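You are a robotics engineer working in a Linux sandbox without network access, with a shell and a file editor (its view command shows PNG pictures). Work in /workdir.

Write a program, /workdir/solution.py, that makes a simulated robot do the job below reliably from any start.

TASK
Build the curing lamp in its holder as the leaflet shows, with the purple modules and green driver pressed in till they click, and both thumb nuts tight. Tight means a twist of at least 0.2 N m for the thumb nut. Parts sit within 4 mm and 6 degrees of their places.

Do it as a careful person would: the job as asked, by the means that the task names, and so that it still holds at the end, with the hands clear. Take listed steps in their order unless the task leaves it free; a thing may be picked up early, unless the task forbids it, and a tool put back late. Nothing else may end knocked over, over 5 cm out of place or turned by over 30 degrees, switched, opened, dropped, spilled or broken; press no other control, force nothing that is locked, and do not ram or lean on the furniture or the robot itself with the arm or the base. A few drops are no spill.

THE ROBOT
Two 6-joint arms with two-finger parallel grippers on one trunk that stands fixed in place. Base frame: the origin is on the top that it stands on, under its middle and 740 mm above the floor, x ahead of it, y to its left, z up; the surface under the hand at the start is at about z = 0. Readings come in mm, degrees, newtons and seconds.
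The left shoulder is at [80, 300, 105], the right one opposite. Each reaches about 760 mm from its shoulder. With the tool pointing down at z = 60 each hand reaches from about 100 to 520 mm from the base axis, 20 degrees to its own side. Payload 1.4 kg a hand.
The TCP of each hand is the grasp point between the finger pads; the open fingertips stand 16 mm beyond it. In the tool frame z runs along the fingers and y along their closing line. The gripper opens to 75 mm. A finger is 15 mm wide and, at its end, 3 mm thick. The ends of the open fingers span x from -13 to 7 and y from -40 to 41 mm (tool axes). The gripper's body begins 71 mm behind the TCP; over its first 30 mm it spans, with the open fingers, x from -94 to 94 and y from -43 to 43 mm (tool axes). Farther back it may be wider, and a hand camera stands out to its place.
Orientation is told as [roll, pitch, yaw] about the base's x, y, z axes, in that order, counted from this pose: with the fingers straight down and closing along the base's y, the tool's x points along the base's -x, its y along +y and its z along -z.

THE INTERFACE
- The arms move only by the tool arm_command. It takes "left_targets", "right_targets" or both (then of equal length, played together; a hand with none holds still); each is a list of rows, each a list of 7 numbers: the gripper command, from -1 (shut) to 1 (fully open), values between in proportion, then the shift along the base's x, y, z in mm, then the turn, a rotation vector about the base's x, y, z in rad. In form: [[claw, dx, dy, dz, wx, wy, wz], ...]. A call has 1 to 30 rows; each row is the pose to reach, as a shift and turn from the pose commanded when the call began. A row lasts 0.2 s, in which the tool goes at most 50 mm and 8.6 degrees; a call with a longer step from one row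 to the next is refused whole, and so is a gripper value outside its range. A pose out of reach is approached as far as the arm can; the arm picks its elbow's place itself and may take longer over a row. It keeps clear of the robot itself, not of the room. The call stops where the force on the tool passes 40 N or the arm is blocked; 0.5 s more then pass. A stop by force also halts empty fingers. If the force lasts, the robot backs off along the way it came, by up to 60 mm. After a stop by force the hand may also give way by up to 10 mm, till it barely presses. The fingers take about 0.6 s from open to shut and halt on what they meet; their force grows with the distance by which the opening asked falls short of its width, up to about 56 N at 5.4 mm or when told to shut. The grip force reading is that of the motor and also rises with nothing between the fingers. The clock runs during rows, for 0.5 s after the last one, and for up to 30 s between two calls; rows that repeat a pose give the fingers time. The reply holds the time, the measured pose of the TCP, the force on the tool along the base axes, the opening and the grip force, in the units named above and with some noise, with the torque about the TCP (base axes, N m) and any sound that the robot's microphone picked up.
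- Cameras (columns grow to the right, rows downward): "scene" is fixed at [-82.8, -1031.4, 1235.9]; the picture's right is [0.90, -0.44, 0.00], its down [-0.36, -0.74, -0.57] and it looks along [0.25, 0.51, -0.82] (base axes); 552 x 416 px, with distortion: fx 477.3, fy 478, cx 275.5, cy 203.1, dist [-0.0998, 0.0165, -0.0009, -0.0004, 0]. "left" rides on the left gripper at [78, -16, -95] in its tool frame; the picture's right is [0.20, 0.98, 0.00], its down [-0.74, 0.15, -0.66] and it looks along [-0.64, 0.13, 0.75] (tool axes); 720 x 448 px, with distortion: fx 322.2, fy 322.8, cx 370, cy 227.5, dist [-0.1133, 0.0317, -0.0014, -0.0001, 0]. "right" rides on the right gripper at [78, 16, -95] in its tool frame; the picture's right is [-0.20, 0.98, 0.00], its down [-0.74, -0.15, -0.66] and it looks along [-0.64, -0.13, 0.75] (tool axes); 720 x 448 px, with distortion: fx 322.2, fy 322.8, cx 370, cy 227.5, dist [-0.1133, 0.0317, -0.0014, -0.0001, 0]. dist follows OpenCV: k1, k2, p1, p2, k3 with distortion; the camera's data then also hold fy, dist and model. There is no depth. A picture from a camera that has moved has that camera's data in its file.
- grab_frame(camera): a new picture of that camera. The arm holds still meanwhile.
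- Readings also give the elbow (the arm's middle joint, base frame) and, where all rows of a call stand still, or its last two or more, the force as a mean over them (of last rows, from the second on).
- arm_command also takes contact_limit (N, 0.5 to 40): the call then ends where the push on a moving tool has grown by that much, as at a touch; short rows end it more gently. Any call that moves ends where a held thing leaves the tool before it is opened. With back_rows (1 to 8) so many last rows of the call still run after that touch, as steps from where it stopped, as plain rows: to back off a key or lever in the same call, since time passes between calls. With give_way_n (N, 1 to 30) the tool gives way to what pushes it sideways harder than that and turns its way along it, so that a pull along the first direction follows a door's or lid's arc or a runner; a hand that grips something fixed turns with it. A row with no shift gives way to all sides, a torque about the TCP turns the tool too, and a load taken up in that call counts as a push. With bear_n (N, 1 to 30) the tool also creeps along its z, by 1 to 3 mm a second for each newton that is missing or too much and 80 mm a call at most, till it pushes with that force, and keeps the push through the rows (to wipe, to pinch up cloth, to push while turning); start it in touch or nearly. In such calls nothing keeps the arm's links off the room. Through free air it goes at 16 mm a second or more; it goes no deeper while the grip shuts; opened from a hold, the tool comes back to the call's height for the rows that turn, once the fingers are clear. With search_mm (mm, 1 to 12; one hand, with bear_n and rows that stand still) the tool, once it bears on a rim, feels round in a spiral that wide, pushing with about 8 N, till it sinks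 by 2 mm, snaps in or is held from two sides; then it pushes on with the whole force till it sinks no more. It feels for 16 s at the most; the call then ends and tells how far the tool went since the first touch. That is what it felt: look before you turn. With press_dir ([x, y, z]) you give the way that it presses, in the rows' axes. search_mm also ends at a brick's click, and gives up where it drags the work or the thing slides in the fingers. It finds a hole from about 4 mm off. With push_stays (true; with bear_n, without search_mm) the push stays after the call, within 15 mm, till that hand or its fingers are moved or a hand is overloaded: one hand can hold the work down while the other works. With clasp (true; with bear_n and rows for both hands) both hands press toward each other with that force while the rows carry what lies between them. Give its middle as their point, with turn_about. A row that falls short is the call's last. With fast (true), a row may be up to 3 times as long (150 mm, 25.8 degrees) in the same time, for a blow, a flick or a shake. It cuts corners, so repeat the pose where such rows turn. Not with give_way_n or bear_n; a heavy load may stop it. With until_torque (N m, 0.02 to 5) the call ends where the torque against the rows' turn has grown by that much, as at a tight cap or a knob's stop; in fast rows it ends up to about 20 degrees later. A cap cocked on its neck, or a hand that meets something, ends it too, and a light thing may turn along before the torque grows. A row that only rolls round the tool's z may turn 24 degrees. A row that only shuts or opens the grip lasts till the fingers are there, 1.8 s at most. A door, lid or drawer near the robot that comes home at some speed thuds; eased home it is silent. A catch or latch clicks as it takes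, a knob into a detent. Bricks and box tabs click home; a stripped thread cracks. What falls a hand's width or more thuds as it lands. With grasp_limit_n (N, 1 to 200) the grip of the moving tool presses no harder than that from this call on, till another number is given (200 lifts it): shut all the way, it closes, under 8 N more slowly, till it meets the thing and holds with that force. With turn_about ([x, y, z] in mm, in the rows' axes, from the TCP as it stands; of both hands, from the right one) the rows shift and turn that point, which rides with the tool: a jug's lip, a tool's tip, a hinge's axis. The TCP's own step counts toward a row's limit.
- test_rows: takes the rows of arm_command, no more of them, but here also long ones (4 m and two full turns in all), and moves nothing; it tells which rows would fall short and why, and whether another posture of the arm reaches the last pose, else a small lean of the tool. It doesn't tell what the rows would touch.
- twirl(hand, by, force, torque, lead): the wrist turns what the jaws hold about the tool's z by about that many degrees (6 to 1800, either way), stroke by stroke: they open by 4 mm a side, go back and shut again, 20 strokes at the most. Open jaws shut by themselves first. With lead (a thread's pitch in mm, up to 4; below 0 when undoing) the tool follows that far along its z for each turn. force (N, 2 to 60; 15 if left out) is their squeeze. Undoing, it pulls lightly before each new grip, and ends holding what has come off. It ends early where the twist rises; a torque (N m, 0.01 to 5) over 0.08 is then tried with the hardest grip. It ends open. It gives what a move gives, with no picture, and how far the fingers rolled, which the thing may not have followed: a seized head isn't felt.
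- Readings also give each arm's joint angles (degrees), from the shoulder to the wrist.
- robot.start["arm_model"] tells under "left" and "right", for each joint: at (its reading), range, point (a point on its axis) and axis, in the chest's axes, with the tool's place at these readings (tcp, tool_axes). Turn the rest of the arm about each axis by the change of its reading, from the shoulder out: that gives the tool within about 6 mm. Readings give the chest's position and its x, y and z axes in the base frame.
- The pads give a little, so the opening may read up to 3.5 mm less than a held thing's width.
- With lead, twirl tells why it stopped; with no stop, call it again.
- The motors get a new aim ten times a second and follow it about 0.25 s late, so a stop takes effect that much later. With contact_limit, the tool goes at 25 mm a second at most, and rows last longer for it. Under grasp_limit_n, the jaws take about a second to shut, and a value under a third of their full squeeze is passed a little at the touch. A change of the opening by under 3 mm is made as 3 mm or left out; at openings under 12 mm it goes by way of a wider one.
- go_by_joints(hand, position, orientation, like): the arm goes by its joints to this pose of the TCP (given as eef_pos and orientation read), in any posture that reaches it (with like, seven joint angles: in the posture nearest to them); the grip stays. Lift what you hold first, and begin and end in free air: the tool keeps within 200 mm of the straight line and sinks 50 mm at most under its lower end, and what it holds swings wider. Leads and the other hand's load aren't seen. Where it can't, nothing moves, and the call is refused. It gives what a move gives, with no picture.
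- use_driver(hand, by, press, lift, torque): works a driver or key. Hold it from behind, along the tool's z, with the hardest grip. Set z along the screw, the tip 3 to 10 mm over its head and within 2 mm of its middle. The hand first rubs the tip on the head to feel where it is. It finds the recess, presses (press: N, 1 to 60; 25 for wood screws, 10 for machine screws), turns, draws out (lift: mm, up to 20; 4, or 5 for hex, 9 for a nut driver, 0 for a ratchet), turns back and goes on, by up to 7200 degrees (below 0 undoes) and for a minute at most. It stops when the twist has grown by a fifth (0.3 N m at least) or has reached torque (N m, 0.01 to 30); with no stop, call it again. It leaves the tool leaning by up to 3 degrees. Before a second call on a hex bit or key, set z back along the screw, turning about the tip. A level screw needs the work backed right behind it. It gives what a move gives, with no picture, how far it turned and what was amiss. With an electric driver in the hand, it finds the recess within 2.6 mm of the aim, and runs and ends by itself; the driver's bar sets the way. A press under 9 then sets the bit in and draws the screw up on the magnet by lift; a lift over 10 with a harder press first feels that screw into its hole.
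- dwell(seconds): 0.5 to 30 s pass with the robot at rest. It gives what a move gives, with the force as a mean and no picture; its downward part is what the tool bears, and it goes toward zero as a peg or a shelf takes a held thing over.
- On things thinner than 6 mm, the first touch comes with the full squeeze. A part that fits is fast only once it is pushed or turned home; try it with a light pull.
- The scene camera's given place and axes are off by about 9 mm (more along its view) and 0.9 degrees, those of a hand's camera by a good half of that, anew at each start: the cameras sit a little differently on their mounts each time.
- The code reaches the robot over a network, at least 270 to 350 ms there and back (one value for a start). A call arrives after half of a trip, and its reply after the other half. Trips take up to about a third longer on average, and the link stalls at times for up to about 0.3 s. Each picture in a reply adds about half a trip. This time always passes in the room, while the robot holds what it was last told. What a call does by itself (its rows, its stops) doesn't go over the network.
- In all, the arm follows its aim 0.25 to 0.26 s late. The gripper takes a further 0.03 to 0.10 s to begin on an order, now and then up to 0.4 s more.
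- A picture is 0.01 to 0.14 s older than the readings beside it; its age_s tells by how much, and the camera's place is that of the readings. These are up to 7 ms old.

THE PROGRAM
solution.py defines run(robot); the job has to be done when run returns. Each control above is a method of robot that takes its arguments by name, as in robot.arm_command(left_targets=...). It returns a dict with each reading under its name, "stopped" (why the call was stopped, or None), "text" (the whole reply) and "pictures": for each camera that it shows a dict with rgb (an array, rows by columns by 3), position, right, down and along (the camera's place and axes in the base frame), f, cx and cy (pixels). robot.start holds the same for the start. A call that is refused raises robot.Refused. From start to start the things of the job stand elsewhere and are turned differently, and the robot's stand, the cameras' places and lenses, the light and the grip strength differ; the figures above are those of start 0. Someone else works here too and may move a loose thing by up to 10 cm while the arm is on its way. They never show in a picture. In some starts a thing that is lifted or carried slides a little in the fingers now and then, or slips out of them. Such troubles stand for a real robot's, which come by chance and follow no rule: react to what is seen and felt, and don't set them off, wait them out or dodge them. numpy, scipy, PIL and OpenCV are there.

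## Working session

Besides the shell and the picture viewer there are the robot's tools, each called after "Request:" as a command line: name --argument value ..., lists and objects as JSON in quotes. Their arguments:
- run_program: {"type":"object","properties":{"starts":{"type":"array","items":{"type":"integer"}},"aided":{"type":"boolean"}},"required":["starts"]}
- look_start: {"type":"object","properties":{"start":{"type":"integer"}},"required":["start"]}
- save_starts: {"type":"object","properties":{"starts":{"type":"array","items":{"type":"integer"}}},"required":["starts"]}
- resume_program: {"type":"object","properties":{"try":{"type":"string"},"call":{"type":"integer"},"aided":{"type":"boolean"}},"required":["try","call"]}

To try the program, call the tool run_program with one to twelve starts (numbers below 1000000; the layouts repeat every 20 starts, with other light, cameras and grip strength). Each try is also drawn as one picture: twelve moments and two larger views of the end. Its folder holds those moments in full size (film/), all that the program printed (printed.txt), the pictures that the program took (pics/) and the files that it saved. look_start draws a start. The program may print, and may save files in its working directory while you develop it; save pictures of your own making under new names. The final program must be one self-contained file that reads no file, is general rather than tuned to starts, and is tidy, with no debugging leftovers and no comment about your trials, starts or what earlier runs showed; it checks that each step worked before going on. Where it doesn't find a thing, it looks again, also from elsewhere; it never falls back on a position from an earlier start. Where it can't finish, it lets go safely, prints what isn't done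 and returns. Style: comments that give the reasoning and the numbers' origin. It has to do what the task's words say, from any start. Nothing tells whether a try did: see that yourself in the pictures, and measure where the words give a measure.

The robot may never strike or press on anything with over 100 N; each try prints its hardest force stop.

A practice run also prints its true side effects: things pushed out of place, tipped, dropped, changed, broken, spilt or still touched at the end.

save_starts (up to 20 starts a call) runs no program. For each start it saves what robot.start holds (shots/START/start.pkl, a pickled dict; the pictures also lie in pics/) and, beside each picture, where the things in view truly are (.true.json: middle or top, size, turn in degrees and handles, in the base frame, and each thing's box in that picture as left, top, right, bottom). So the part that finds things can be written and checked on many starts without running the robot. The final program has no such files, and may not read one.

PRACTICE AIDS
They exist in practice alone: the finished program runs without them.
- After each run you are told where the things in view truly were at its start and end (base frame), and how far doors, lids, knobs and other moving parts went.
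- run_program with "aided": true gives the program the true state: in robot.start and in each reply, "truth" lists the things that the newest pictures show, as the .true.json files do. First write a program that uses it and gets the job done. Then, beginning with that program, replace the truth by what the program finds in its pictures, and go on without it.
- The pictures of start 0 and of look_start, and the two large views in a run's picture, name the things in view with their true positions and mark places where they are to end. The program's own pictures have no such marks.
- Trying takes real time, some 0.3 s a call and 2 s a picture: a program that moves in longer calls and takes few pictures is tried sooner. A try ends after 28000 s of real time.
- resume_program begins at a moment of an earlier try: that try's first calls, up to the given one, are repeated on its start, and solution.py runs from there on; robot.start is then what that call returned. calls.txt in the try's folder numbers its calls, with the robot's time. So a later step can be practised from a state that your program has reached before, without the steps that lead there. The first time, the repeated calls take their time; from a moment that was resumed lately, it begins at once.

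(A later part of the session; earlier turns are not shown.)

```bash
cd /workdir && ls -la . src runs | head -120 && cat mk.py && wc -l src/*
```

```text
.:
total 1132
drwxr-xr-x 10 agent agent   4096 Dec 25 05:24 .
drwxr-xr-x 22 root  root    4096 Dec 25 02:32 ..
drwxr-xr-x  2 agent agent   4096 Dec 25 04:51 __pycache__
-rw-r--r--  1 agent agent    749 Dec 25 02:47 a1.py
-rw-r--r--  1 agent agent 116550 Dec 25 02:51 ba1.pkl
-rw-r--r--  1 agent agent   5884 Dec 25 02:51 ba_base.py
-rw-r--r--  1 agent agent     84 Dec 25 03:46 base.txt
-rw-r--r--  1 agent agent   2635 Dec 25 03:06 bun.py
-rw-r--r--  1 agent agent    504 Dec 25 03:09 cal1.py
-rw-r--r--  1 agent agent  16486 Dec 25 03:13 cal2.pkl
-rw-r--r--  1 agent agent   3379 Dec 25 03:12 cal2.py
-rw-r--r--  1 agent agent 355093 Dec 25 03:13 cal2_cams.pkl
-rw-r--r--  1 agent agent   2054 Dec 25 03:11 cal3.py
-rw-r--r--  1 agent agent   2307 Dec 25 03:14 cal4.py
-rw-r--r--  1 agent agent    749 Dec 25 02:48 crop.py
-rw-r--r--  1 agent agent 345435 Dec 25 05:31 det.pkl
-rw-r--r--  1 agent agent   2172 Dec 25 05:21 dev.py
-rw-r--r--  1 agent agent   2674 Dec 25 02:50 edge0.py
-rw-r--r--  1 agent agent   7862 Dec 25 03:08 fing.pkl
-rw-r--r--  1 agent agent    967 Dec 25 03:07 fing.py
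-rw-r--r--  1 agent agent   3131 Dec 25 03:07 fing2.py
-rw-r--r--  1 agent agent   1574 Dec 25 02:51 kcal0.py
-rw-r--r--  1 agent agent   2525 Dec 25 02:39 kin0.py
-rw-r--r--  1 agent agent   1358 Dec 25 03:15 lag1.py
-rw-r--r--  1 agent agent  46712 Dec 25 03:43 layouts.json
-rwxr-xr-x  1 agent agent    673 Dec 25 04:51 mk.py
-rwxr-xr-x  1 agent agent     96 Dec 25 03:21 mk.sh
-rw-r--r--  1 agent agent    884 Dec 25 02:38 mont.py
drwxr-xr-x  2 agent agent   4096 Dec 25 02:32 pics
-rw-r--r--  1 agent agent    380 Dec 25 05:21 pv.py
drwxr-xr-x 35 agent agent   4096 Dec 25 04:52 runs
-rw-r--r--  1 agent agent   4249 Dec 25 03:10 shapes_dev.py
drwxr-xr-x 22 agent agent   4096 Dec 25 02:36 shots
-rw-r--r--  1 agent agent    446 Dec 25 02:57 show.py
-rw-r--r--  1 agent agent  76203 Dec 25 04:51 solution.py
drwxr-xr-x  2 agent agent   4096 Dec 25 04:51 src
drwxr-xr-x  2 agent agent   4096 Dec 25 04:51 src_v1
drwxr-xr-x  3 agent agent   4096 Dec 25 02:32 start0
-rw-r--r--  1 agent agent    652 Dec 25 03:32 t1.py
-rw-r--r--  1 agent agent    628 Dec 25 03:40 t2.py
-rw-r--r--  1 agent agent   1541 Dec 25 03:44 t3.py
-rw-r--r--  1 agent agent    511 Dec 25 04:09 t4.py
-rw-r--r--  1 agent agent   2168 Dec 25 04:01 t5.py
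-rw-r--r--  1 agent agent   1913 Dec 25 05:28 t6.py
-rw-r--r--  1 agent agent    678 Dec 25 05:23 t7.py
-rw-r--r--  1 agent agent   1763 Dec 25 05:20 t8.py
-rw-r--r--  1 agent agent   1462 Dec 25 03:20 t_link.py
drwxr-xr-x  2 agent agent   4096 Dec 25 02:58 v
-rw-r--r--  1 agent agent   1601 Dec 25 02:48 vis0.py

runs:
total 140
drwxr-xr-x 35 agent agent 4096 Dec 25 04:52 .
drwxr-xr-x 10 agent agent 4096 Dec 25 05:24 ..
drwxr-xr-x  3 agent agent 4096 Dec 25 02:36 002_start1
drwxr-xr-x  4 agent agent 4096 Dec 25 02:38 003_start0
drwxr-xr-x  4 agent agent 4096 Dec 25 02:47 004_start0
drwxr-xr-x  4 agent agent 4096 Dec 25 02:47 004_start3
drwxr-xr-x  4 agent agent 4096 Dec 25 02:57 005_start18
drwxr-xr-x  4 agent agent 4096 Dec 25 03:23 006_start1
drwxr-xr-x  4 agent agent 4096 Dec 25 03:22 006_start10
drwxr-xr-x  4 agent agent 4096 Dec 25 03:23 006_start11
drwxr-xr-x  4 agent agent 4096 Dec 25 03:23 006_start13
drwxr-xr-x  4 agent agent 4096 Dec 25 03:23 006_start14
drwxr-xr-x  4 agent agent 4096 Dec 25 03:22 006_start2
drwxr-xr-x  4 agent agent 4096 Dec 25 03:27 006_start4
drwxr-xr-x  4 agent agent 4096 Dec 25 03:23 006_start5
drwxr-xr-x  4 agent agent 4096 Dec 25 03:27 006_start6
drwxr-xr-x  4 agent agent 4096 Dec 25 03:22 006_start7
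drwxr-xr-x  4 agent agent 4096 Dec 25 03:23 006_start8
drwxr-xr-x  4 agent agent 4096 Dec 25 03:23 006_start9
drwxr-xr-x  4 agent agent 4096 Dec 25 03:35 007_start0
drwxr-xr-x  4 agent agent 4096 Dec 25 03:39 008_start0
drwxr-xr-x  4 agent agent 4096 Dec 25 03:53 009_start0
drwxr-xr-x  4 agent agent 4096 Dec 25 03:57 010_start0
drwxr-xr-x  4 agent agent 4096 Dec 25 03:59 011_start0
drwxr-xr-x  4 agent agent 4096 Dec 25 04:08 012_start1
drwxr-xr-x  4 agent agent 4096 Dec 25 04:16 013_start1
drwxr-xr-x  4 agent agent 4096 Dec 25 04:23 014_start1
drwxr-xr-x  4 agent agent 4096 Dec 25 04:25 015_start1
drwxr-xr-x  4 agent agent 4096 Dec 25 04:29 016_start1
drwxr-xr-x  4 agent agent 4096 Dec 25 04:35 017_start1
drwxr-xr-x  4 agent agent 4096 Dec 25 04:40 018_start1
drwxr-xr-x  4 agent agent 4096 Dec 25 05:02 019_start0
drwxr-xr-x  4 agent agent 4096 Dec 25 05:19 019_start2
drwxr-xr-x  4 agent agent 4096 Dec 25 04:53 019_start5
drwxr-xr-x  4 agent agent 4096 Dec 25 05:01 019_start9

src:
total 140
drwxr-xr-x  2 agent agent  4096 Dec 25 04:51 .
drwxr-xr-x 10 agent agent  4096 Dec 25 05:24 ..
-rw-r--r--  1 agent agent  2125 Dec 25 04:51 a_geom.py
-rw-r--r--  1 agent agent  8557 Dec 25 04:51 b_shape.py
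-rw-r--r--  1 agent agent  5483 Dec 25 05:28 c_parts.py
-rw-r--r--  1 agent agent  8108 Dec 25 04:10 d_picture.py
-rw-r--r--  1 agent agent  1476 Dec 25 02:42 e1.py
-rw-r--r--  1 agent agent  2611 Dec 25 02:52 e2.py
-rw-r--r--  1 agent agent  3021 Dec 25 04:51 e_arm.py
-rw-r--r--  1 agent agent  8832 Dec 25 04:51 e_arm2.py
-rw-r--r--  1 agent agent  1920 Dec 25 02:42 explib.py
-rw-r--r--  1 agent agent  8459 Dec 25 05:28 f_view.py
-rw-r--r--  1 agent agent  5428 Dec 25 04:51 g_plan.py
-rw-r--r--  1 agent agent  5741 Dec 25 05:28 h_find.py
-rw-r--r--  1 agent agent 18949 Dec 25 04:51 i_job.py
-rw-r--r--  1 agent agent  1407 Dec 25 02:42 kin0.py
-rw-r--r--  1 agent agent  2103 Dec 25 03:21 x1.py
-rw-r--r--  1 agent agent   643 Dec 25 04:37 x2.py
-rw-r--r--  1 agent agent  6761 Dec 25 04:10 x3.py
-rw-r--r--  1 agent agent  3211 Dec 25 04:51 xlib.py
#!/usr/bin/env python
"""mk.py [final | resume-file]"""
import sys,re,py_compile
arg=sys.argv[1] if len(sys.argv)>1 else ''
R=lambda n:open(f'/workdir/src/{n}.py').read().strip('\n')+'\n\n\n'
head=''.join(map(R,'a_geom b_shape c_parts d_picture e_arm e_arm2 f_view g_plan h_find'.split()));job=R('i_job')
if arg=='final':
    s=''.join(l.replace('#FINAL ','') for l in (head+job).splitlines(True) if not l.rstrip().endswith('#DBG'))
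else:
    if arg: job=job.replace('    job = Job(robot)\n','    job = None\n')
    s=head+f'RESUME={arg!r}\n'+R('xlib')+job
open('/workdir/solution.py','w').write(s.rstrip('\n')+'\n');py_compile.compile('/workdir/solution.py',doraise=True)
   87 src/a_geom.py
  173 src/b_shape.py
  147 src/c_parts.py
  146 src/d_picture.py
   25 src/e1.py
   47 src/e2.py
   60 src/e_arm.py
  180 src/e_arm2.py
   32 src/explib.py
  170 src/f_view.py
  115 src/g_plan.py
  100 src/h_find.py
  414 src/i_job.py
   31 src/kin0.py
   38 src/x1.py
   14 src/x2.py
   96 src/x3.py
   48 src/xlib.py
 1923 total
```

```bash
cd /workdir/src && cat a_geom.py b_shape.py c_parts.py
```

```text
from functools import cached_property, lru_cache
from itertools import permutations

import cv2
import numpy as np
from scipy.spatial import ConvexHull
from scipy.spatial.transform import Rotation

# ---------------------------------------------------------------------------
# Rigid frames (4 x 4 matrices, millimetres)
# ---------------------------------------------------------------------------

X, Y, Z = np.eye(3)
DEG = np.pi / 180


def turn(vector):
    """Rotation matrix of a rotation vector in rad."""
    return cv2.Rodrigues(np.asarray(vector, float))[0]


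def turn_vector(rotation):
    return Rotation.from_matrix(rotation).as_rotvec()


def frame(place=(0, 0, 0), rotation=np.eye(3)):
    pose = np.eye(4)
    pose[:3, :3], pose[:3, 3] = rotation, place
    return pose


def upright(place, yaw=0.0):
    return frame(place, turn(Z * yaw * DEG))


def inverse(pose):
    return frame(-pose[:3, :3].T @ pose[:3, 3], pose[:3, :3].T)


def apply(pose, points):
    return np.asarray(points, float) @ pose[:3, :3].T + pose[:3, 3]


def nudge(step):
    """Frame of a small step: three shifts in mm and three turns in degrees."""
    return frame(step[:3], turn(np.asarray(step[3:], float) * DEG))


def step_of(pose):
    return np.r_[pose[:3, 3], turn_vector(pose[:3, :3]) / DEG]


def carry(pose):
    """Matrix that takes a small step in the pose's own axes to the same step in its parent's."""
    rotation = pose[:3, :3]
    lever = np.cross(pose[:3, 3], rotation.T).T * DEG
    return np.block([[rotation, lever], [np.zeros((3, 3)), rotation]])


def shifted(pose, shift):
    return frame(pose[:3, 3] + shift, pose[:3, :3])


def yaw_of(pose):
    return np.arctan2(pose[1, 0] - pose[0, 1], pose[0, 0] + pose[1, 1]) / DEG


def bearing(vector):
    return np.arctan2(vector[1], vector[0]) / DEG


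def tilt_of(pose):
    return np.arccos(np.clip(pose[2, 2], -1, 1)) / DEG


def wrap(angle, period=360):
    return (angle + period / 2) % period - period / 2


def unit(vector):
    return vector / (np.linalg.norm(vector, axis=-1, keepdims=True) + 1e-12)


def dot(a, b):
    return np.sum(a * b, axis=-1)


# ---------------------------------------------------------------------------
# Shapes: what a thing fills, and the edges by which a camera knows it
# ---------------------------------------------------------------------------

# Colour weights (red, green, blue). An edge names the weights whose sum rises
# as one steps over it, out of the thing or the mark.
DARK = np.array([1, 1, 1]) / 3
BRIGHT = -DARK
GOLD = np.array([-0.5, -0.3, 0.8])
ORANGE = np.array([-0.8, 0.0, 0.8])
PURPLE = np.array([-0.5, 1.0, -0.5])
GREEN = np.array([0.6, -1.0, 0.4])
ON_BLUE = np.array([-0.8, 0.0, 0.8])
PALE = np.array([0.0, -0.2, -0.8])
ANY = np.zeros(3)  # a step of either sign and any colour


class Shape:
    """Convex solids and sample points on edges, in the thing's own frame.

    A sample has a place, a tangent, an outward direction, the normals of the
    two faces that meet there, and colour weights. It shows as an outline where
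    just one of the faces is turned to the eye. A mark on a face gives that
    face's normal and a zero vector, so the same rule serves for both.
    """

    def __init__(self, spacing=4.0, one_colour=True):
        self.spacing, self.one_colour = spacing, one_colour
        self.samples = np.zeros((0, 6, 3))
        self.solids = []
        self.corners = []
        self.rollers = []

    def add(self, *fields):
        self.samples = np.concatenate([self.samples, np.stack(np.broadcast_arrays(*fields), 1)])

    def line(self, start, end, face, other, colour, out=None):
        start, end = np.array(start, float), np.array(end, float)
        length = np.linalg.norm(end - start)
        count = max(2, int(length / self.spacing))
        margin = min(0.3, 1.5 / length)  # corners are blurred in a picture
        along = np.linspace(margin, 1 - margin, count)[:, None]
        out = face + other if out is None else out
        self.add(start + along * (end - start), (end - start) / length, out, face, other, colour)

    def circle(self, middle, radius, colour, face=Z, hollow=False, mark=False):
        """The edge between a flat face and a round wall, or a round mark."""
        count = max(12, int(2 * np.pi * radius / self.spacing))
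        angle = np.arange(count)[:, None] * 2 * np.pi / count
        first = Z if abs(face[2]) < 0.5 else Y
        radial = np.cos(angle) * np.cross(first, face) + np.sin(angle) * first
        wall = -radial if hollow else radial
        self.add(middle + radius * radial, np.cross(face, radial), wall if mark else wall + face,
                 face, 0 * wall if mark else wall, colour)

    def rectangle(self, middle, half, colour, face=Z, hollow=False, mark=False):
        """The same for a level rectangle."""
        for out, across in ((X, Y), (-X, Y), (Y, X), (-Y, X)):
            centre = middle + out * (np.abs(out[:2]) @ half)
            reach = across * (across[:2] @ half)
            wall = -out if hollow else out
            self.line(centre - reach, centre + reach, face, 0 * wall if mark else wall, colour,
                      wall if mark else None)

    def fill(self, corners, colour=None):
        """Adds the convex hull of the corners as a solid, and with a colour its edges too."""
        corners = np.array(corners, float)
        hull = ConvexHull(corners)
        planes = hull.equations
        self.solids.append(planes[np.unique(planes.round(4) + 0.0, axis=0, return_index=True)[1]])
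        self.corners.append(corners)
        if colour is None:
            return
        for face, neighbours in enumerate(hull.neighbors):
            for opposite, other in enumerate(neighbours):
                if other > face and planes[face, :3] @ planes[other, :3] < 0.9999:
                    start, end = corners[np.sort(np.delete(hull.simplices[face], opposite))]
                    self.line(start, end, planes[face, :3], planes[other, :3], colour)

    def box(self, low, high, colour=None):
        self.fill([np.where(pick, high, low) for pick in np.ndindex(2, 2, 2)], colour)

    def roller(self, start, end, radius, colour=None, ends=True, solid=True):
        """A cylinder. Where its sides show depends on the eye, so they are kept apart."""
        start, end = np.array(start, float), np.array(end, float)
        axis = unit(end - start)
        if solid:
            angle = np.arange(12)[:, None] * np.pi / 6
            first = Z if abs(axis[2]) < 0.5 else Y
            ring = radius * (np.cos(angle) * np.cross(first, axis) + np.sin(angle) * first)
            self.fill(np.r_[start + ring, end + ring])
        if colour is not None:
            self.rollers.append((start, end, radius, colour))
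            if ends:
                self.circle(start, radius, colour, -axis)
                self.circle(end, radius, colour, axis)

    def seen_from(self, eye):
        """Samples that show from this eye: places, tangents, outward directions, colours."""
        sides = Shape(self.spacing)
        for start, end, radius, colour in self.rollers:
            axis = unit(end - start)
            across = eye - start - axis * dot(eye - start, axis)
            share = min(radius / np.linalg.norm(across), 1.0)
            toward = unit(across)
            for sign in (-1, 1):
                out = share * toward + sign * np.sqrt(1 - share ** 2) * np.cross(axis, toward)
                sides.line(start + radius * out, end + radius * out, toward, -toward, colour, out)
        place, tangent, out, face, other, colour = np.concatenate([self.samples, sides.samples]).transpose(1, 0, 2)
        keep = (dot(face, eye - place) > 0) != (dot(other, eye - place) > 0)
        place, tangent, out, face, other, colour = (a[keep] for a in (place, tangent, out, face, other, colour))
        # A mark only needs a free view. On a thing of one colour an outline also
        # needs something else behind it, or it has no contrast.
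        mark = ~other.any(axis=1) | (not self.one_colour)
        beside = unit(np.cross(tangent, eye - place))
        beside *= np.sign(dot(beside, out))[:, None]
        probe = np.where(mark[:, None], place + 0.5 * unit(eye - place), place + beside)
        keep = ~self.blocks(eye, probe, np.where(mark, 1.0, 9.0))
        return place[keep], tangent[keep], beside[keep], colour[keep]

    def blocks(self, eye, points, reach=1.0, margin=0.0):
        """Whether the line of sight to each point (reach: how far along it) meets a solid."""
        hidden = np.zeros(len(points), bool)
        for planes in self.solids:
            room = margin - planes[:, :3] @ eye - planes[:, 3]
            rate = (points - eye) @ planes[:, :3].T
            cross = room / np.where(np.abs(rate) < 1e-9, 1e-9, rate)
            enter = np.where(rate <= -1e-9, cross, 0).max(axis=1, initial=0)
            leave = np.where(rate > -1e-9, cross, np.inf).min(axis=1)
            hidden |= enter < np.minimum(leave, reach)
        return hidden

    @cached_property
    def points(self):
        """Corners and points on edges, for checks of clearance."""
        return np.concatenate(self.corners + [self.samples[:, 0]])

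    def distance(self, points):
        """Distance of points from the solids; below zero inside, and never too large."""
        return np.min([(points @ planes[:, :3].T + planes[:, 3]).max(axis=-1) for planes in self.solids], axis=0)


class Assembly:
    """Several shapes that act as one. members lists (shape, pose)."""

    def __init__(self, *members):
        self.members = list(members)

    def seen_from(self, eye):
        found = []
        for member in self.members:
            shape, pose = member
            place, tangent, out, colour = shape.seen_from(apply(inverse(pose), eye))
            place = apply(pose, place)
            keep = ~Assembly(*(other for other in self.members if other is not member)).blocks(eye, place, margin=0.3)
            found.append([a[keep] for a in (place, tangent @ pose[:3, :3].T, out @ pose[:3, :3].T, colour)])
        return [np.concatenate(field) for field in zip(*found)]

    def blocks(self, eye, points, margin=0.0):
        hidden = np.zeros(len(points), bool)
        for shape, pose in self.members:
            back = inverse(pose)
            hidden |= shape.blocks(apply(back, eye), apply(back, points), margin=margin)
        return hidden

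    @property
    def points(self):
        return np.concatenate([apply(pose, shape.points) for shape, pose in self.members])

    def distance(self, points):
        return np.min([shape.distance(apply(inverse(pose), points)) for shape, pose in self.members], axis=0)


# ---------------------------------------------------------------------------
# The lamp, its parts and the hand. Sizes are measured from the hand cameras'
# pictures. A part's origin is the middle of its foot, with y along its length.
# ---------------------------------------------------------------------------

DECK = 45.7                     # top of the finned base above the table
TRAY_FLOOR = 4.0
MIDDLE = 25.0                   # middle socket, from the middle of the base
SOCKETS = (MIDDLE - 40, MIDDLE, MIDDLE + 40)
STUDS = (MIDDLE - 78, MIDDLE + 78)
STUD_TOP = 113.0
DRIVER_SOCKET = -100.0


def at(x, y, z):
    return np.array([x, y, z], float)


def lamp_shape(holder):
    shape = Shape(3, one_colour=False)
    shape.box((-27.3, -124, 5), (27.3, 124, DECK - 0.1))
    shape.box((-44.5, -159.5, 0.3), (44.5, 159.5, 5))
    for y in SOCKETS:
        middle = at(0, y, DECK)
        for radius, hollow in ((7.83, False), (4.76, True)):
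            shape.circle(middle + 0.2 * Z, radius, GOLD, hollow=hollow, mark=True)
        for radius, hollow in ((15.96, False), (12.75, True)):
            shape.circle(middle, radius, DARK, -Z, hollow)
            shape.circle(middle + 3.5 * Z, radius, DARK, Z, hollow)
    middle = at(0, DRIVER_SOCKET, DECK)
    for half, hollow in (((25.67, 16.5), False), ((22.85, 14.03), True)):
        shape.rectangle(middle, np.array(half), DARK, -Z, hollow)
        shape.rectangle(middle + 4.6 * Z, np.array(half), DARK, Z, hollow)
    for x in (-10.5, 10.5):
        shape.rectangle(middle + at(x, 0, 0.2), np.array([2.42, 6.9]), GOLD, mark=True)
    for y in STUDS:
        shape.roller((0, y, DECK), (0, y, STUD_TOP), 2.95, ANY, ends=False)
        shape.circle(at(0, y, STUD_TOP), 2.6, ANY)
    if holder:
        shape.spacing = 6
        shape.rectangle(5.4 * Z, np.array([45.0, 159.85]), ON_BLUE)
        shape.rectangle(0 * Z, np.array([45.0, 159.85]), ON_BLUE, -Z)
    return shape


def holder_shape():
    """Roughly what the empty lamp hides."""
    shape = Shape()
    shape.box((-45, -160, 0), (45, 160, 6))
    shape.box((-38, -138, 0), (38, 138, 22))
    shape.box((-30, -126, 0), (30, 126, DECK + 4))
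    return shape


def module_shape():
    shape = Shape(2)
    shape.roller(0.8 * Z, 13.1 * Z, 11.81, PURPLE)  # the outline lies on the chamfers
    shape.circle(13.9 * Z, 8.53, BRIGHT, mark=True)
    return shape


def reflector_shape():
    shape = Shape(2)
    shape.roller(0 * Z, 27.8 * Z, 16.5, ANY, ends=False)
    shape.circle(-0.4 * Z, 16.5, ANY, -Z)
    for radius in (16.5, 14.9):
        shape.circle(27.85 * Z, radius, ANY, mark=True)
    return shape


def nut_shape():
    shape = Shape(2)
    shape.roller(0 * Z, 6.2 * Z, 7.0)
    shape.roller(6.2 * Z, 15.45 * Z, 13.0, GOLD)
    shape.circle(15.5 * Z, 3.4, DARK, mark=True)
    return shape


def driver_shape():
    shape = Shape(2.5)
    shape.box((-21.6, -12.6, 0.7), (21.6, 12.6, 35.65), GREEN)  # the outline lies on the rounded edges
    for slot in range(-3, 4):
        shape.rectangle(at(5 * slot, 0, 36.2), np.array([1.0, 9.0]), DARK, mark=True)
    return shape


def housing_shape():
    shape = Shape(3)
    for side in (-1, 1):
        shape.box((-24.95, side * 68.2, 0), (24.95, side * 91.9, 56), DARK)
        shape.box((-24.95, side * 61.15, 0), (24.95, side * 68.2, 37.25), DARK)
        shape.box((side * 20, -61.15, 0), (side * 24.95, 61.15, 35.3), DARK)
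        for cheek in (-1, 1):
            shape.box((cheek * 10.8, side * 61.15, 37.25), (cheek * 24.95, side * 68.2, 56), DARK)
        shape.circle(at(0, side * 78, 56), 3.96, DARK, mark=True)
    return shape


def hood_shape():
    shape = Shape(3)
    for side in (-1, 1):
        shape.box((-24.9, side * 58, 19.45), (24.9, side * 91.9, 23.85), ORANGE)
        shape.box((side * 12, -58, 19.45), (side * 24.9, 58, 23.85), ORANGE)
        shape.box((side * 20.8, -59.2, 0), (side * 25, 59.2, 19.45), ORANGE)
        shape.circle(at(0, side * 78, 23.85), 3.86, DARK, mark=True)
    return shape


def lens_shape():
    shape = Shape(2)
    shape.roller((0, -66.7, 10), (0, 66.7, 10), 9.86, PALE)
    return shape


def finger_shape(opening):
    """Both fingers in the tool's frame: wedges whose side toward the camera is upright."""
    shape = Shape(1.5)
    # Cross sections: z, the two ends in x, and the two faces in y beyond half the opening.
    sections = ((15.95, (6.2, -5.7), (-0.1, 2.8)), (-10.7, (6.2, -29.1), (0.7, 7.55)),
                (-48.0, (6.2, -62.3), (3.25, 23.1)))
    for side in (-1, 1):
        corners = [[(x, side * (opening / 2 + y), z) for x in xs for y in ys] for z, xs, ys in sections]
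        shape.fill(corners[0] + corners[1], DARK)
        shape.fill(corners[1] + corners[2], DARK)
    x, _, z = shape.samples[:, 0].T
    shape.samples = shape.samples[(z > -47) & (x > -42) & (np.abs(z + 10.7) > 0.01)]  # the rest is hidden
    return shape


@lru_cache(maxsize=None)
def hand_shape(opening):
    """The fingers with their slides, the gripper's body and the wrist."""
    shape = finger_shape(opening)
    for side in (-1, 1):
        shape.box((-72, side * opening / 2, -47), (8, side * (opening / 2 + 27), -62))
    shape.box((-94, -66, -60), (10, 66, -110))
    shape.box((-94, -50, -110), (10, 50, -270))
    return shape


def camera_shape():
    shape = Shape()
    shape.fill([(x, y, z) for x, z in ((10, -110), (62, -105), (95, -79), (110, -98), (77, -135), (10, -150))
                for y in (-42, 42)])
    return shape
```

```bash
cd /workdir/src && cat d_picture.py e_arm.py e_arm2.py
```

```text
# ---------------------------------------------------------------------------
# Pictures, and fitting a shape to one
# ---------------------------------------------------------------------------

def sample(image, pixels, method=cv2.INTER_LINEAR):
    return cv2.remap(image, pixels.astype(np.float32), None, method, borderMode=cv2.BORDER_REPLICATE)


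def weigh(step, colour):
    return np.where(colour.any(axis=-1), dot(step, colour), np.sqrt((step ** 2).mean(axis=-1)))


def lattice(spans, pitches):
    """All points of a grid round zero."""
    lines = [pitch * np.arange(-round(span / pitch), round(span / pitch) + 1) for span, pitch in zip(spans, pitches)]
    return np.stack(np.meshgrid(*lines), axis=-1).reshape(-1, len(lines))


class Picture:
    """A picture with its lens. Points are given in the camera's own frame."""

    def __init__(self, data):
        self.rgb = data['rgb'].astype(np.float32)
        # Differences of logarithms hold in any brightness and colour cast; 10 levels calm the grain.
        self.tone = np.log(cv2.GaussianBlur(self.rgb, (0, 0), 0.8) + 10)
        self.size = np.array(self.rgb.shape[1::-1])
        self.focal = np.array([data['f'], data.get('fy', data['f'])])
        self.centre = np.array([data['cx'], data['cy']])
        self.lens = data.get('dist', np.zeros(5))
        axes = np.array([data['right'], data['down'], data['along']]).T
        self.told = frame(data['position'], Rotation.from_matrix(axes).as_matrix())

    def bend(self, flat):
        k1, k2, p1, p2, k3 = self.lens
        x, y = flat[..., 0], flat[..., 1]
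        r2 = np.minimum(x * x + y * y, 3.0)  # the polynomial only holds inside the picture
        gain = 1 + r2 * (k1 + r2 * (k2 + r2 * k3))
        return np.stack([x * gain + 2 * p1 * x * y + p2 * (r2 + 2 * x * x),
                         y * gain + 2 * p2 * x * y + p1 * (r2 + 2 * y * y)], axis=-1)

    def pixels(self, points):
        flat = np.clip(points[..., :2] / np.maximum(points[..., 2:], 1e-3), -9, 9)
        return self.bend(flat) * self.focal + self.centre

    def rays(self, pixels):
        bent = (np.asarray(pixels, float) - self.centre) / self.focal
        flat = bent.copy()
        for _ in range(10):
            flat += bent - self.bend(flat)
        return np.concatenate([flat, np.ones_like(flat[..., :1])], axis=-1)

    def inside(self, pixels, border=4):
        return np.all((pixels > border) & (pixels < self.size - 1 - border), axis=-1)

    def outline(self, shape, pose, covers):
        """The shape's samples that this picture should show, with pixels and normals.

        covers lists (shape, pose) of what may stand in the way, in the camera's frame too.
        """
        place, tangent, out, colour = shape.seen_from(inverse(pose)[:3, 3])
        points = apply(pose, place)
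        pixels = self.pixels(points)
        keep = self.inside(pixels) & (points[:, 2] > 15)
        for cover, where in covers:
            back = inverse(where)
            keep[keep] = ~cover.blocks(back[:3, 3], apply(back, points[keep]), margin=1.0)
        place, tangent, out, colour, pixels = (a[keep] for a in (place, tangent, out, colour, pixels))
        along = unit(self.pixels(apply(pose, place + 0.1 * tangent)) - pixels)
        normal = along[:, ::-1] * [-1, 1]
        normal *= np.sign(dot(normal, self.pixels(apply(pose, place + 0.1 * out)) - pixels))[:, None]
        return place, pixels, normal, colour

    def find_edges(self, pixels, normal, colour, reach):
        """Offset along each normal of the best step of the right colour, and its height."""
        pitch = 0.5
        offsets = np.arange(-reach - 1.5, reach + 1.6, pitch)
        spots = (pixels[:, None, None] + offsets[:, None, None] * normal[:, None, None]
                 + np.array([-1.5, 0, 1.5])[:, None] * (normal[:, ::-1] * [-1, 1])[:, None, None])
        profile = sample(self.rgb, spots.reshape(len(pixels), -1, 2), cv2.INTER_CUBIC)
        profile = profile.reshape(len(pixels), -1, 3, 3).mean(axis=2)
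        rise, offsets = weigh(profile[:, 4:] - profile[:, :-4], colour[:, None]), offsets[2:-2]
        peak = (rise[:, 1:-1] >= rise[:, :-2]) & (rise[:, 1:-1] > rise[:, 2:]) & (rise[:, 1:-1] > 0)
        # The root keeps a strong edge far off from outbidding a fair one close by.
        merit = peak * np.sqrt(np.abs(rise[:, 1:-1])) * np.exp(-0.5 * (offsets[1:-1] / reach) ** 2)
        row, best = np.arange(len(pixels)), merit.argmax(axis=1) + 1
        before, height, after = rise[row, best - 1], rise[row, best], rise[row, best + 1]
        fine = np.clip(0.5 * (before - after) / (before - 2 * height + after - 1e-9), -0.5, 0.5)
        return offsets[best] + pitch * fine, np.where(peak.any(axis=1), height, 0)

    def slide(self, shape, pose, covers, shifts, gap):
        """Tries the shape at each shift; returns the best contrast across its edges and that pose."""
        place, pixels, normal, colour = self.outline(shape, pose, covers)
        some = np.arange(len(place))
        if np.linalg.matrix_rank(shifts) == 1:  # edges that run along the shifts tell nothing
            some = some[np.abs(dot(normal, unit(self.pixels(apply(pose, place) + unit(shifts[0])) - pixels))) > 0.6]
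        if len(some) < 6:
            return -1.0, pose
        some = some[np.linspace(0, len(some) - 1, min(len(some), 90)).astype(int)]
        pixels = self.pixels(apply(pose, place[some]) + shifts[:, None])
        step = sample(self.tone, pixels + gap * normal[some]) - sample(self.tone, pixels - gap * normal[some])
        contrast = np.tanh(weigh(step, colour[some]) / 0.3).mean(axis=1)  # no single edge may outbid the rest
        return contrast.max(), shifted(pose, shifts[contrast.argmax()])


class Fit:
    """A shape's pose in a picture's camera frame, from its edges and what was expected.

    spread gives the standard deviations of the expectation (mm and degrees, in
    the shape's axes). The result holds the pose, the information that the
    edges alone gave (with the step to their own optimum weighted by it), and
    the share of the expected edges that were there.
    """

    MIN_STEP = 4.0  # grey levels; the grain of the cameras stays below this
    NOISE = 1.5     # px a sample; far above its scatter, as neighbours err alike

    def __init__(self, picture, shape, expected, spread, covers=(), reach=6, start=None):
        self.pose = expected if start is None else start
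        self.information, self.pull = np.zeros((6, 6)), np.zeros(6)
        self.share, self.count = 0.0, 0
        prior = np.diag(1 / np.asarray(spread, float) ** 2)
        for span in [r for r in (20, 14, 9, 6, 4, 3) if r <= reach] + [2, 2]:
            place, pixels, normal, colour = picture.outline(shape, self.pose, covers)
            if len(place) < 8:
                self.share, self.count = 0.0, 0
                return
            offset, height = picture.find_edges(pixels, normal, colour, span)
            trust = np.clip(height / self.MIN_STEP - 1, 0, 2) / 2
            goal = pixels + offset[:, None] * normal
            slope = np.stack([dot(picture.pixels(apply(self.pose @ nudge(step), place)) - pixels, normal) / 0.01
                              for step in 0.01 * np.eye(6)], axis=1)
            for scale in (span, span / 2, span / 4, span / 4):
                miss = dot(goal - picture.pixels(apply(self.pose, place)), normal)
                weight = trust / (1 + (miss / scale) ** 2) ** 2 / self.NOISE ** 2
                self.information = slope.T @ (slope * weight[:, None])
                self.pull = slope.T @ (weight * miss)
                step = np.linalg.solve(self.information + prior,
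                                       self.pull - prior @ step_of(inverse(expected) @ self.pose))
                self.pose = self.pose @ nudge(step)
                self.pull -= self.information @ step
        self.found = (trust > 0) & (np.abs(miss) < 1.0)
        self.place, self.goal, self.normal, self.miss, self.trust = place, goal, normal, miss, trust
        self.count = int(self.found.sum())
        self.share = self.count / len(place)


# ---------------------------------------------------------------------------
# The arms
# ---------------------------------------------------------------------------

DOWN = np.diag([-1.0, 1.0, -1.0])  # tool axes with the fingers straight down
CLEAR = STUD_TOP + 22              # height that clears everything on the table, a nut on its stud too


class Linkage:
    """An arm's kinematics in closed form: a swivel, three parallel joints and two that cross."""

    STRAIGHT = np.array([0, 0, 90, 90, 90, 0.0])  # upper arm upright, forearm level, tool down
    AXES = (Z, Y, Y, Y, -X, -Z)

    def __init__(self, model, chest):
        real = [i for i, axis in enumerate(model['axis']) if np.any(axis)]
        now, self.limits, points, axes = (np.array(model[key], float)[real] for key in ('at', 'range', 'point', 'axis'))
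        pose, places = frame(chest), []
        for angle, point, axis in zip(self.STRAIGHT - now, points, axes):
            places.append(apply(pose, point))
            pose = pose @ frame(point, turn(unit(axis) * angle * DEG)) @ frame(-point)
        self.foot = places[0]
        wrist = at(places[5][0], self.foot[1], places[4][2])
        self.links = np.diff([0 * Z] + places[:4] + [wrist, wrist], axis=0)
        self.links[1:, 1] = 0
        self.tool = frame(apply(pose, model['tcp']) - wrist, DOWN)

    def frames(self, joints, base=np.eye(4)):
        """The frames of the six joints and, last, of the tool."""
        chain = [base]
        for link, axis, angle in zip(self.links, self.AXES, joints - self.STRAIGHT):
            chain.append(chain[-1] @ frame(link, turn(axis * angle * DEG)))
        return chain[1:] + [chain[-1] @ self.tool]

    def pose(self, joints):
        return self.frames(joints)[-1]

    def solve(self, pose):
        """Joint angles for a tool pose; NaN where the arm is too short."""
        wrist = pose @ inverse(self.tool)
        x, y, z = wrist[:3, 3] - self.foot
        swivel = np.arctan2(y, x)
        rest = turn(-swivel * Z) @ wrist[:3, :3]
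        pitch = np.arctan2(rest[0, 2], rest[2, 2])
        # In the arm's plane a point is x - iz, so that a joint multiplies by exp(i angle).
        shoulder, upper, fore, last = self.links[1:5, 0] - 1j * self.links[1:5, 2]
        span = np.hypot(x, y) - 1j * z - shoulder - last * np.exp(1j * pitch)
        cosine = (abs(span) ** 2 - abs(upper) ** 2 - abs(fore) ** 2) / (2 * abs(upper * fore))
        if abs(cosine) > 1:
            return np.full(6, np.nan)
        elbow = np.arccos(cosine) - np.angle(fore / upper)
        lift = np.angle(span / (upper + fore * np.exp(1j * elbow)))
        return self.STRAIGHT + np.array([swivel, lift, elbow, pitch - lift - elbow, np.arcsin(np.clip(rest[1, 2], -1, 1)),
                                         -np.arctan2(rest[1, 0], rest[1, 1])]) / DEG

    def room(self, joints):
        """Degrees to the nearest joint limit."""
        return np.nan_to_num(np.minimum(joints - self.limits[:, 0], self.limits[:, 1] - joints), nan=-99).min()


class Arm:
    """An arm's readings and its moves. Poses are true ones, as far as it is calibrated."""

    # Play between motor and link in degrees, each way. Gravity takes it up in the level joints.
    PLAY = np.array([0.13, 0, 0, 0, 0.07, 0.04])
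    # Degrees by which friction makes each joint trail its command.
    LAG = np.array([0.22, 0.44, 0.44, 0.3, 0.32, 0.32])
    # A fading tremble frees the joints from their friction.
    TREMBLE = (np.linspace(2.2, 0, 9) * (-1) ** np.arange(9))[:, None] * LAG * [1, 1, -1, 1, 1, 1]
    ROW_MM, ROW_DEG = 40, 7  # inside the limits of a row, 50 mm and 8.6 degrees

    def __init__(self, link, side):
        self.link, self.side = link, side
        start = link.reply
        self.linkage = Linkage(start['arm_model'][side], np.array(start['chest position']))
        self.joints = self.aim = self.linkage.solve(self.told())
        self.errors = np.zeros(18)  # of the arm's foot (6), the joints (6) and the camera's mount (6)
        self.seat = inverse(self.told()) @ Picture(start['pictures'][side]).told
        self.opening = self['grip_width']
        self.load, self.width = None, 0.0  # the part in the hand, and the opening at which it was taken
        self.astray = self.parked = False

    def __getitem__(self, reading):
        return self.link.reply[f'{self.side}_{reading}']

    def told(self):
        return frame(self['eef_pos'], Rotation.from_euler('xyz', self['orientation'], degrees=True).as_matrix() @ DOWN)

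    def read(self):
        motors = self.linkage.solve(self.told())
        self.joints = np.clip(self.joints, motors - self.PLAY, motors + self.PLAY)

    def base(self):
        return frame(self.linkage.foot) @ nudge(self.errors[:6]) @ frame(-self.linkage.foot)

    def mount(self):
        """The camera in the tool's frame."""
        return self.seat @ nudge(self.errors[12:])

    def frames(self, joints):
        return self.linkage.frames(joints + self.errors[6:12], self.base())

    def pose(self, joints=None):
        return self.frames(self.joints if joints is None else joints)[-1]

    def solve(self, pose):
        return self.linkage.solve(inverse(self.base()) @ pose) - self.errors[6:12]

    def send(self, postures, **options):
        """Plays one row for each posture. Returns whether all of them were played out."""
        for first in range(0, len(postures), 30):
            begin = self.linkage.pose(self.aim)
            rows = [[min(self.opening / 37.5 - 1, 1), *(pose[:3, 3] - begin[:3, 3]), *turn_vector(pose[:3, :3] @ begin[:3, :3].T)]
                    for pose in map(self.linkage.pose, postures[first:first + 30])]
            reply = self.link.call('arm_command', **{f'{self.side}_targets': np.round(rows, 5).tolist()}, **options)
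            if reply['stopped'] or 'out of reach' in reply['text']:
                self.aim, self.astray = self.joints, True
                return False
            self.aim = postures[first:first + 30][-1]
        return True

    def follow(self, *legs, pace=1.0, **options):
        """Goes along legs of closely spaced postures, easing into and out of each."""
        postures = [self.aim]
        for leg in legs:
            path = np.vstack([postures[-1], leg])
            poses = [self.linkage.pose(joints) for joints in path]
            steps = np.array([step_of(inverse(a) @ b) for a, b in zip(poses, poses[1:])])
            rows = np.maximum(np.linalg.norm(steps[:, :3], axis=1) / self.ROW_MM,
                              np.linalg.norm(steps[:, 3:], axis=1) / self.ROW_DEG) / pace
            marks = np.r_[0, np.cumsum(rows + 1e-9)]
            speed = np.r_[0.5, np.ones(int(marks[-1])), 0.5]
            spots = np.cumsum(speed) / speed.sum() * marks[-1]
            postures += list(np.array([np.interp(spots, marks, column) for column in path.T]).T)
        return self.send(np.array(postures[1:]), **options)

    def line(self, pose):
        """Postures along the straight way from the command to a pose."""
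        begin = self.pose(self.aim)
        step = step_of(inverse(begin) @ pose)
        count = 2 + int(max(np.linalg.norm(step[:3]) / 10, np.linalg.norm(step[3:]) / 2))
        return np.array([self.nearest(begin @ nudge(step * share)) for share in np.linspace(0, 1, count)[1:]])

    def nearest(self, pose):
        """The posture for a pose. Where the wrist can't keep its attitude so far out, the tool leans outward."""
        outward = unit((pose[:3, 3] - self.linkage.foot) * [1, 1, 0])
        low, high = self.linkage.limits.T
        for lean in np.arange(0, 60, 0.5):
            joints = self.solve(frame(pose[:3, 3], turn(np.cross(outward, Z) * lean * DEG) @ pose[:3, :3]))
            if joints[3] < high[3] - 1:
                return np.clip(joints, low + 1, high - 1)
        return self.aim

    def lowest(self, joints):
        """Height of the lowest point of the fingers and their load."""
        points = [16 * Z] if self.load is None else np.r_[[16 * Z], apply(self.load.grip, self.load.shape.points)]
        return apply(self.pose(joints), points)[:, 2].min()

    def rise(self, pose, height):
        """Postures from a pose straight up, till nothing in the hand is below that height."""
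        path = [self.nearest(pose)]
        while self.lowest(path[-1]) < height and len(path) < 30:
            path.append(self.nearest(shifted(pose, 10 * len(path) * Z)))

    def tucked(self, joints):
        """A posture high up and drawn in, in which the arm can swivel over everything on the table."""
        level = self.linkage.solve(hand_at(self.linkage.foot * [1, 1, 0] + at(235, 0, 215), 0, 15))
        return np.r_[joints[0], level[1:5], joints[5]]

    def go(self, pose, pace=1.0, **options):
        return self.follow(self.line(pose), pace=pace, **options)

    def travel(self, pose):
        """Goes up, over and down to a pose."""
        if self.astray:  # a stop leaves the command unknown, so let the joints come to it in free air
            if self.follow(self.rise(self.pose(self.aim), CLEAR)) and self.send(self.aim + self.TREMBLE):
                self.aim, self.astray = self.joints, False
        self.parked = False
        up, down = self.rise(self.pose(self.aim), CLEAR), self.rise(pose, CLEAR)[::-1]
        stations = [up[-1], down[0]]
        if abs(up[-1][0] - down[0][0]) > 15:
            stations[1:1] = map(self.tucked, stations)
        over = np.vstack([np.linspace(a, b, 15) for a, b in zip(stations, stations[1:])])
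        return self.follow(*[leg for leg in (up, over, down) if len(leg) > 1])

    def creep(self, poses):
        """Plays small steps. Each joint is led by as much as its friction would make it trail."""
        want = np.array([self.nearest(pose) for pose in poses])
        ahead = np.r_[want[1:], want[-1:]] - np.r_[[self.joints], want[:-1]]
        return self.send(want + self.LAG * np.clip(ahead / 0.1, -1, 1))

    def settle(self, pose, within=0.6, rounds=3):
        """Brings the tool onto a pose close by."""
        want = self.nearest(pose)
        for _ in range(rounds):
            if not self.send(want + self.TREMBLE):
                return False
            if np.linalg.norm(step_of(inverse(self.pose(want)) @ self.pose())) < within:
                break
            self.aim = want - 0.6 * (want - self.joints)  # the command lay elsewhere than was thought
        return True

    def vantage(self, azimuth, radius, height, lean, toward=None):
        """A tool pose in polar terms round the swivel. The camera looks outward, or toward a place."""
        place = self.linkage.foot * [1, 1, 0] + turn(Z * azimuth * DEG) @ at(radius, 0, height)
        aside = 0 if toward is None else np.clip(wrap(bearing(toward - place) - azimuth), -105, 105)
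        return hand_at(place, azimuth + aside, lean)

    def park(self):
        if not self.parked:
            self.parked = self.travel(self.vantage(55 * np.sign(self.linkage.foot[1]), 235, 215, 15))

    def holds(self):
        return self.load is not None and self['grip_width'] > self.width - 4

    def grip(self, opening, **options):
        self.opening = opening
        return self.send(np.array([self.aim] * 2), **options)


class Link:
    """The robot, with its latest reply."""

    def __init__(self, robot):
        self.robot, self.reply = robot, robot.start
        self.arms = [Arm(self, side) for side in ('right', 'left')]

    def call(self, control, **arguments):
        self.reply = getattr(self.robot, control)(**arguments)
        for arm in self.arms:
            arm.read()
        return self.reply


def hand_at(place, yaw=0.0, lean=0.0):
    """Tool pose: the camera's side faces away from the yaw, and the fingertips lean toward it."""
    return frame(place, turn(Z * yaw * DEG) @ turn(-Y * lean * DEG) @ DOWN)
```

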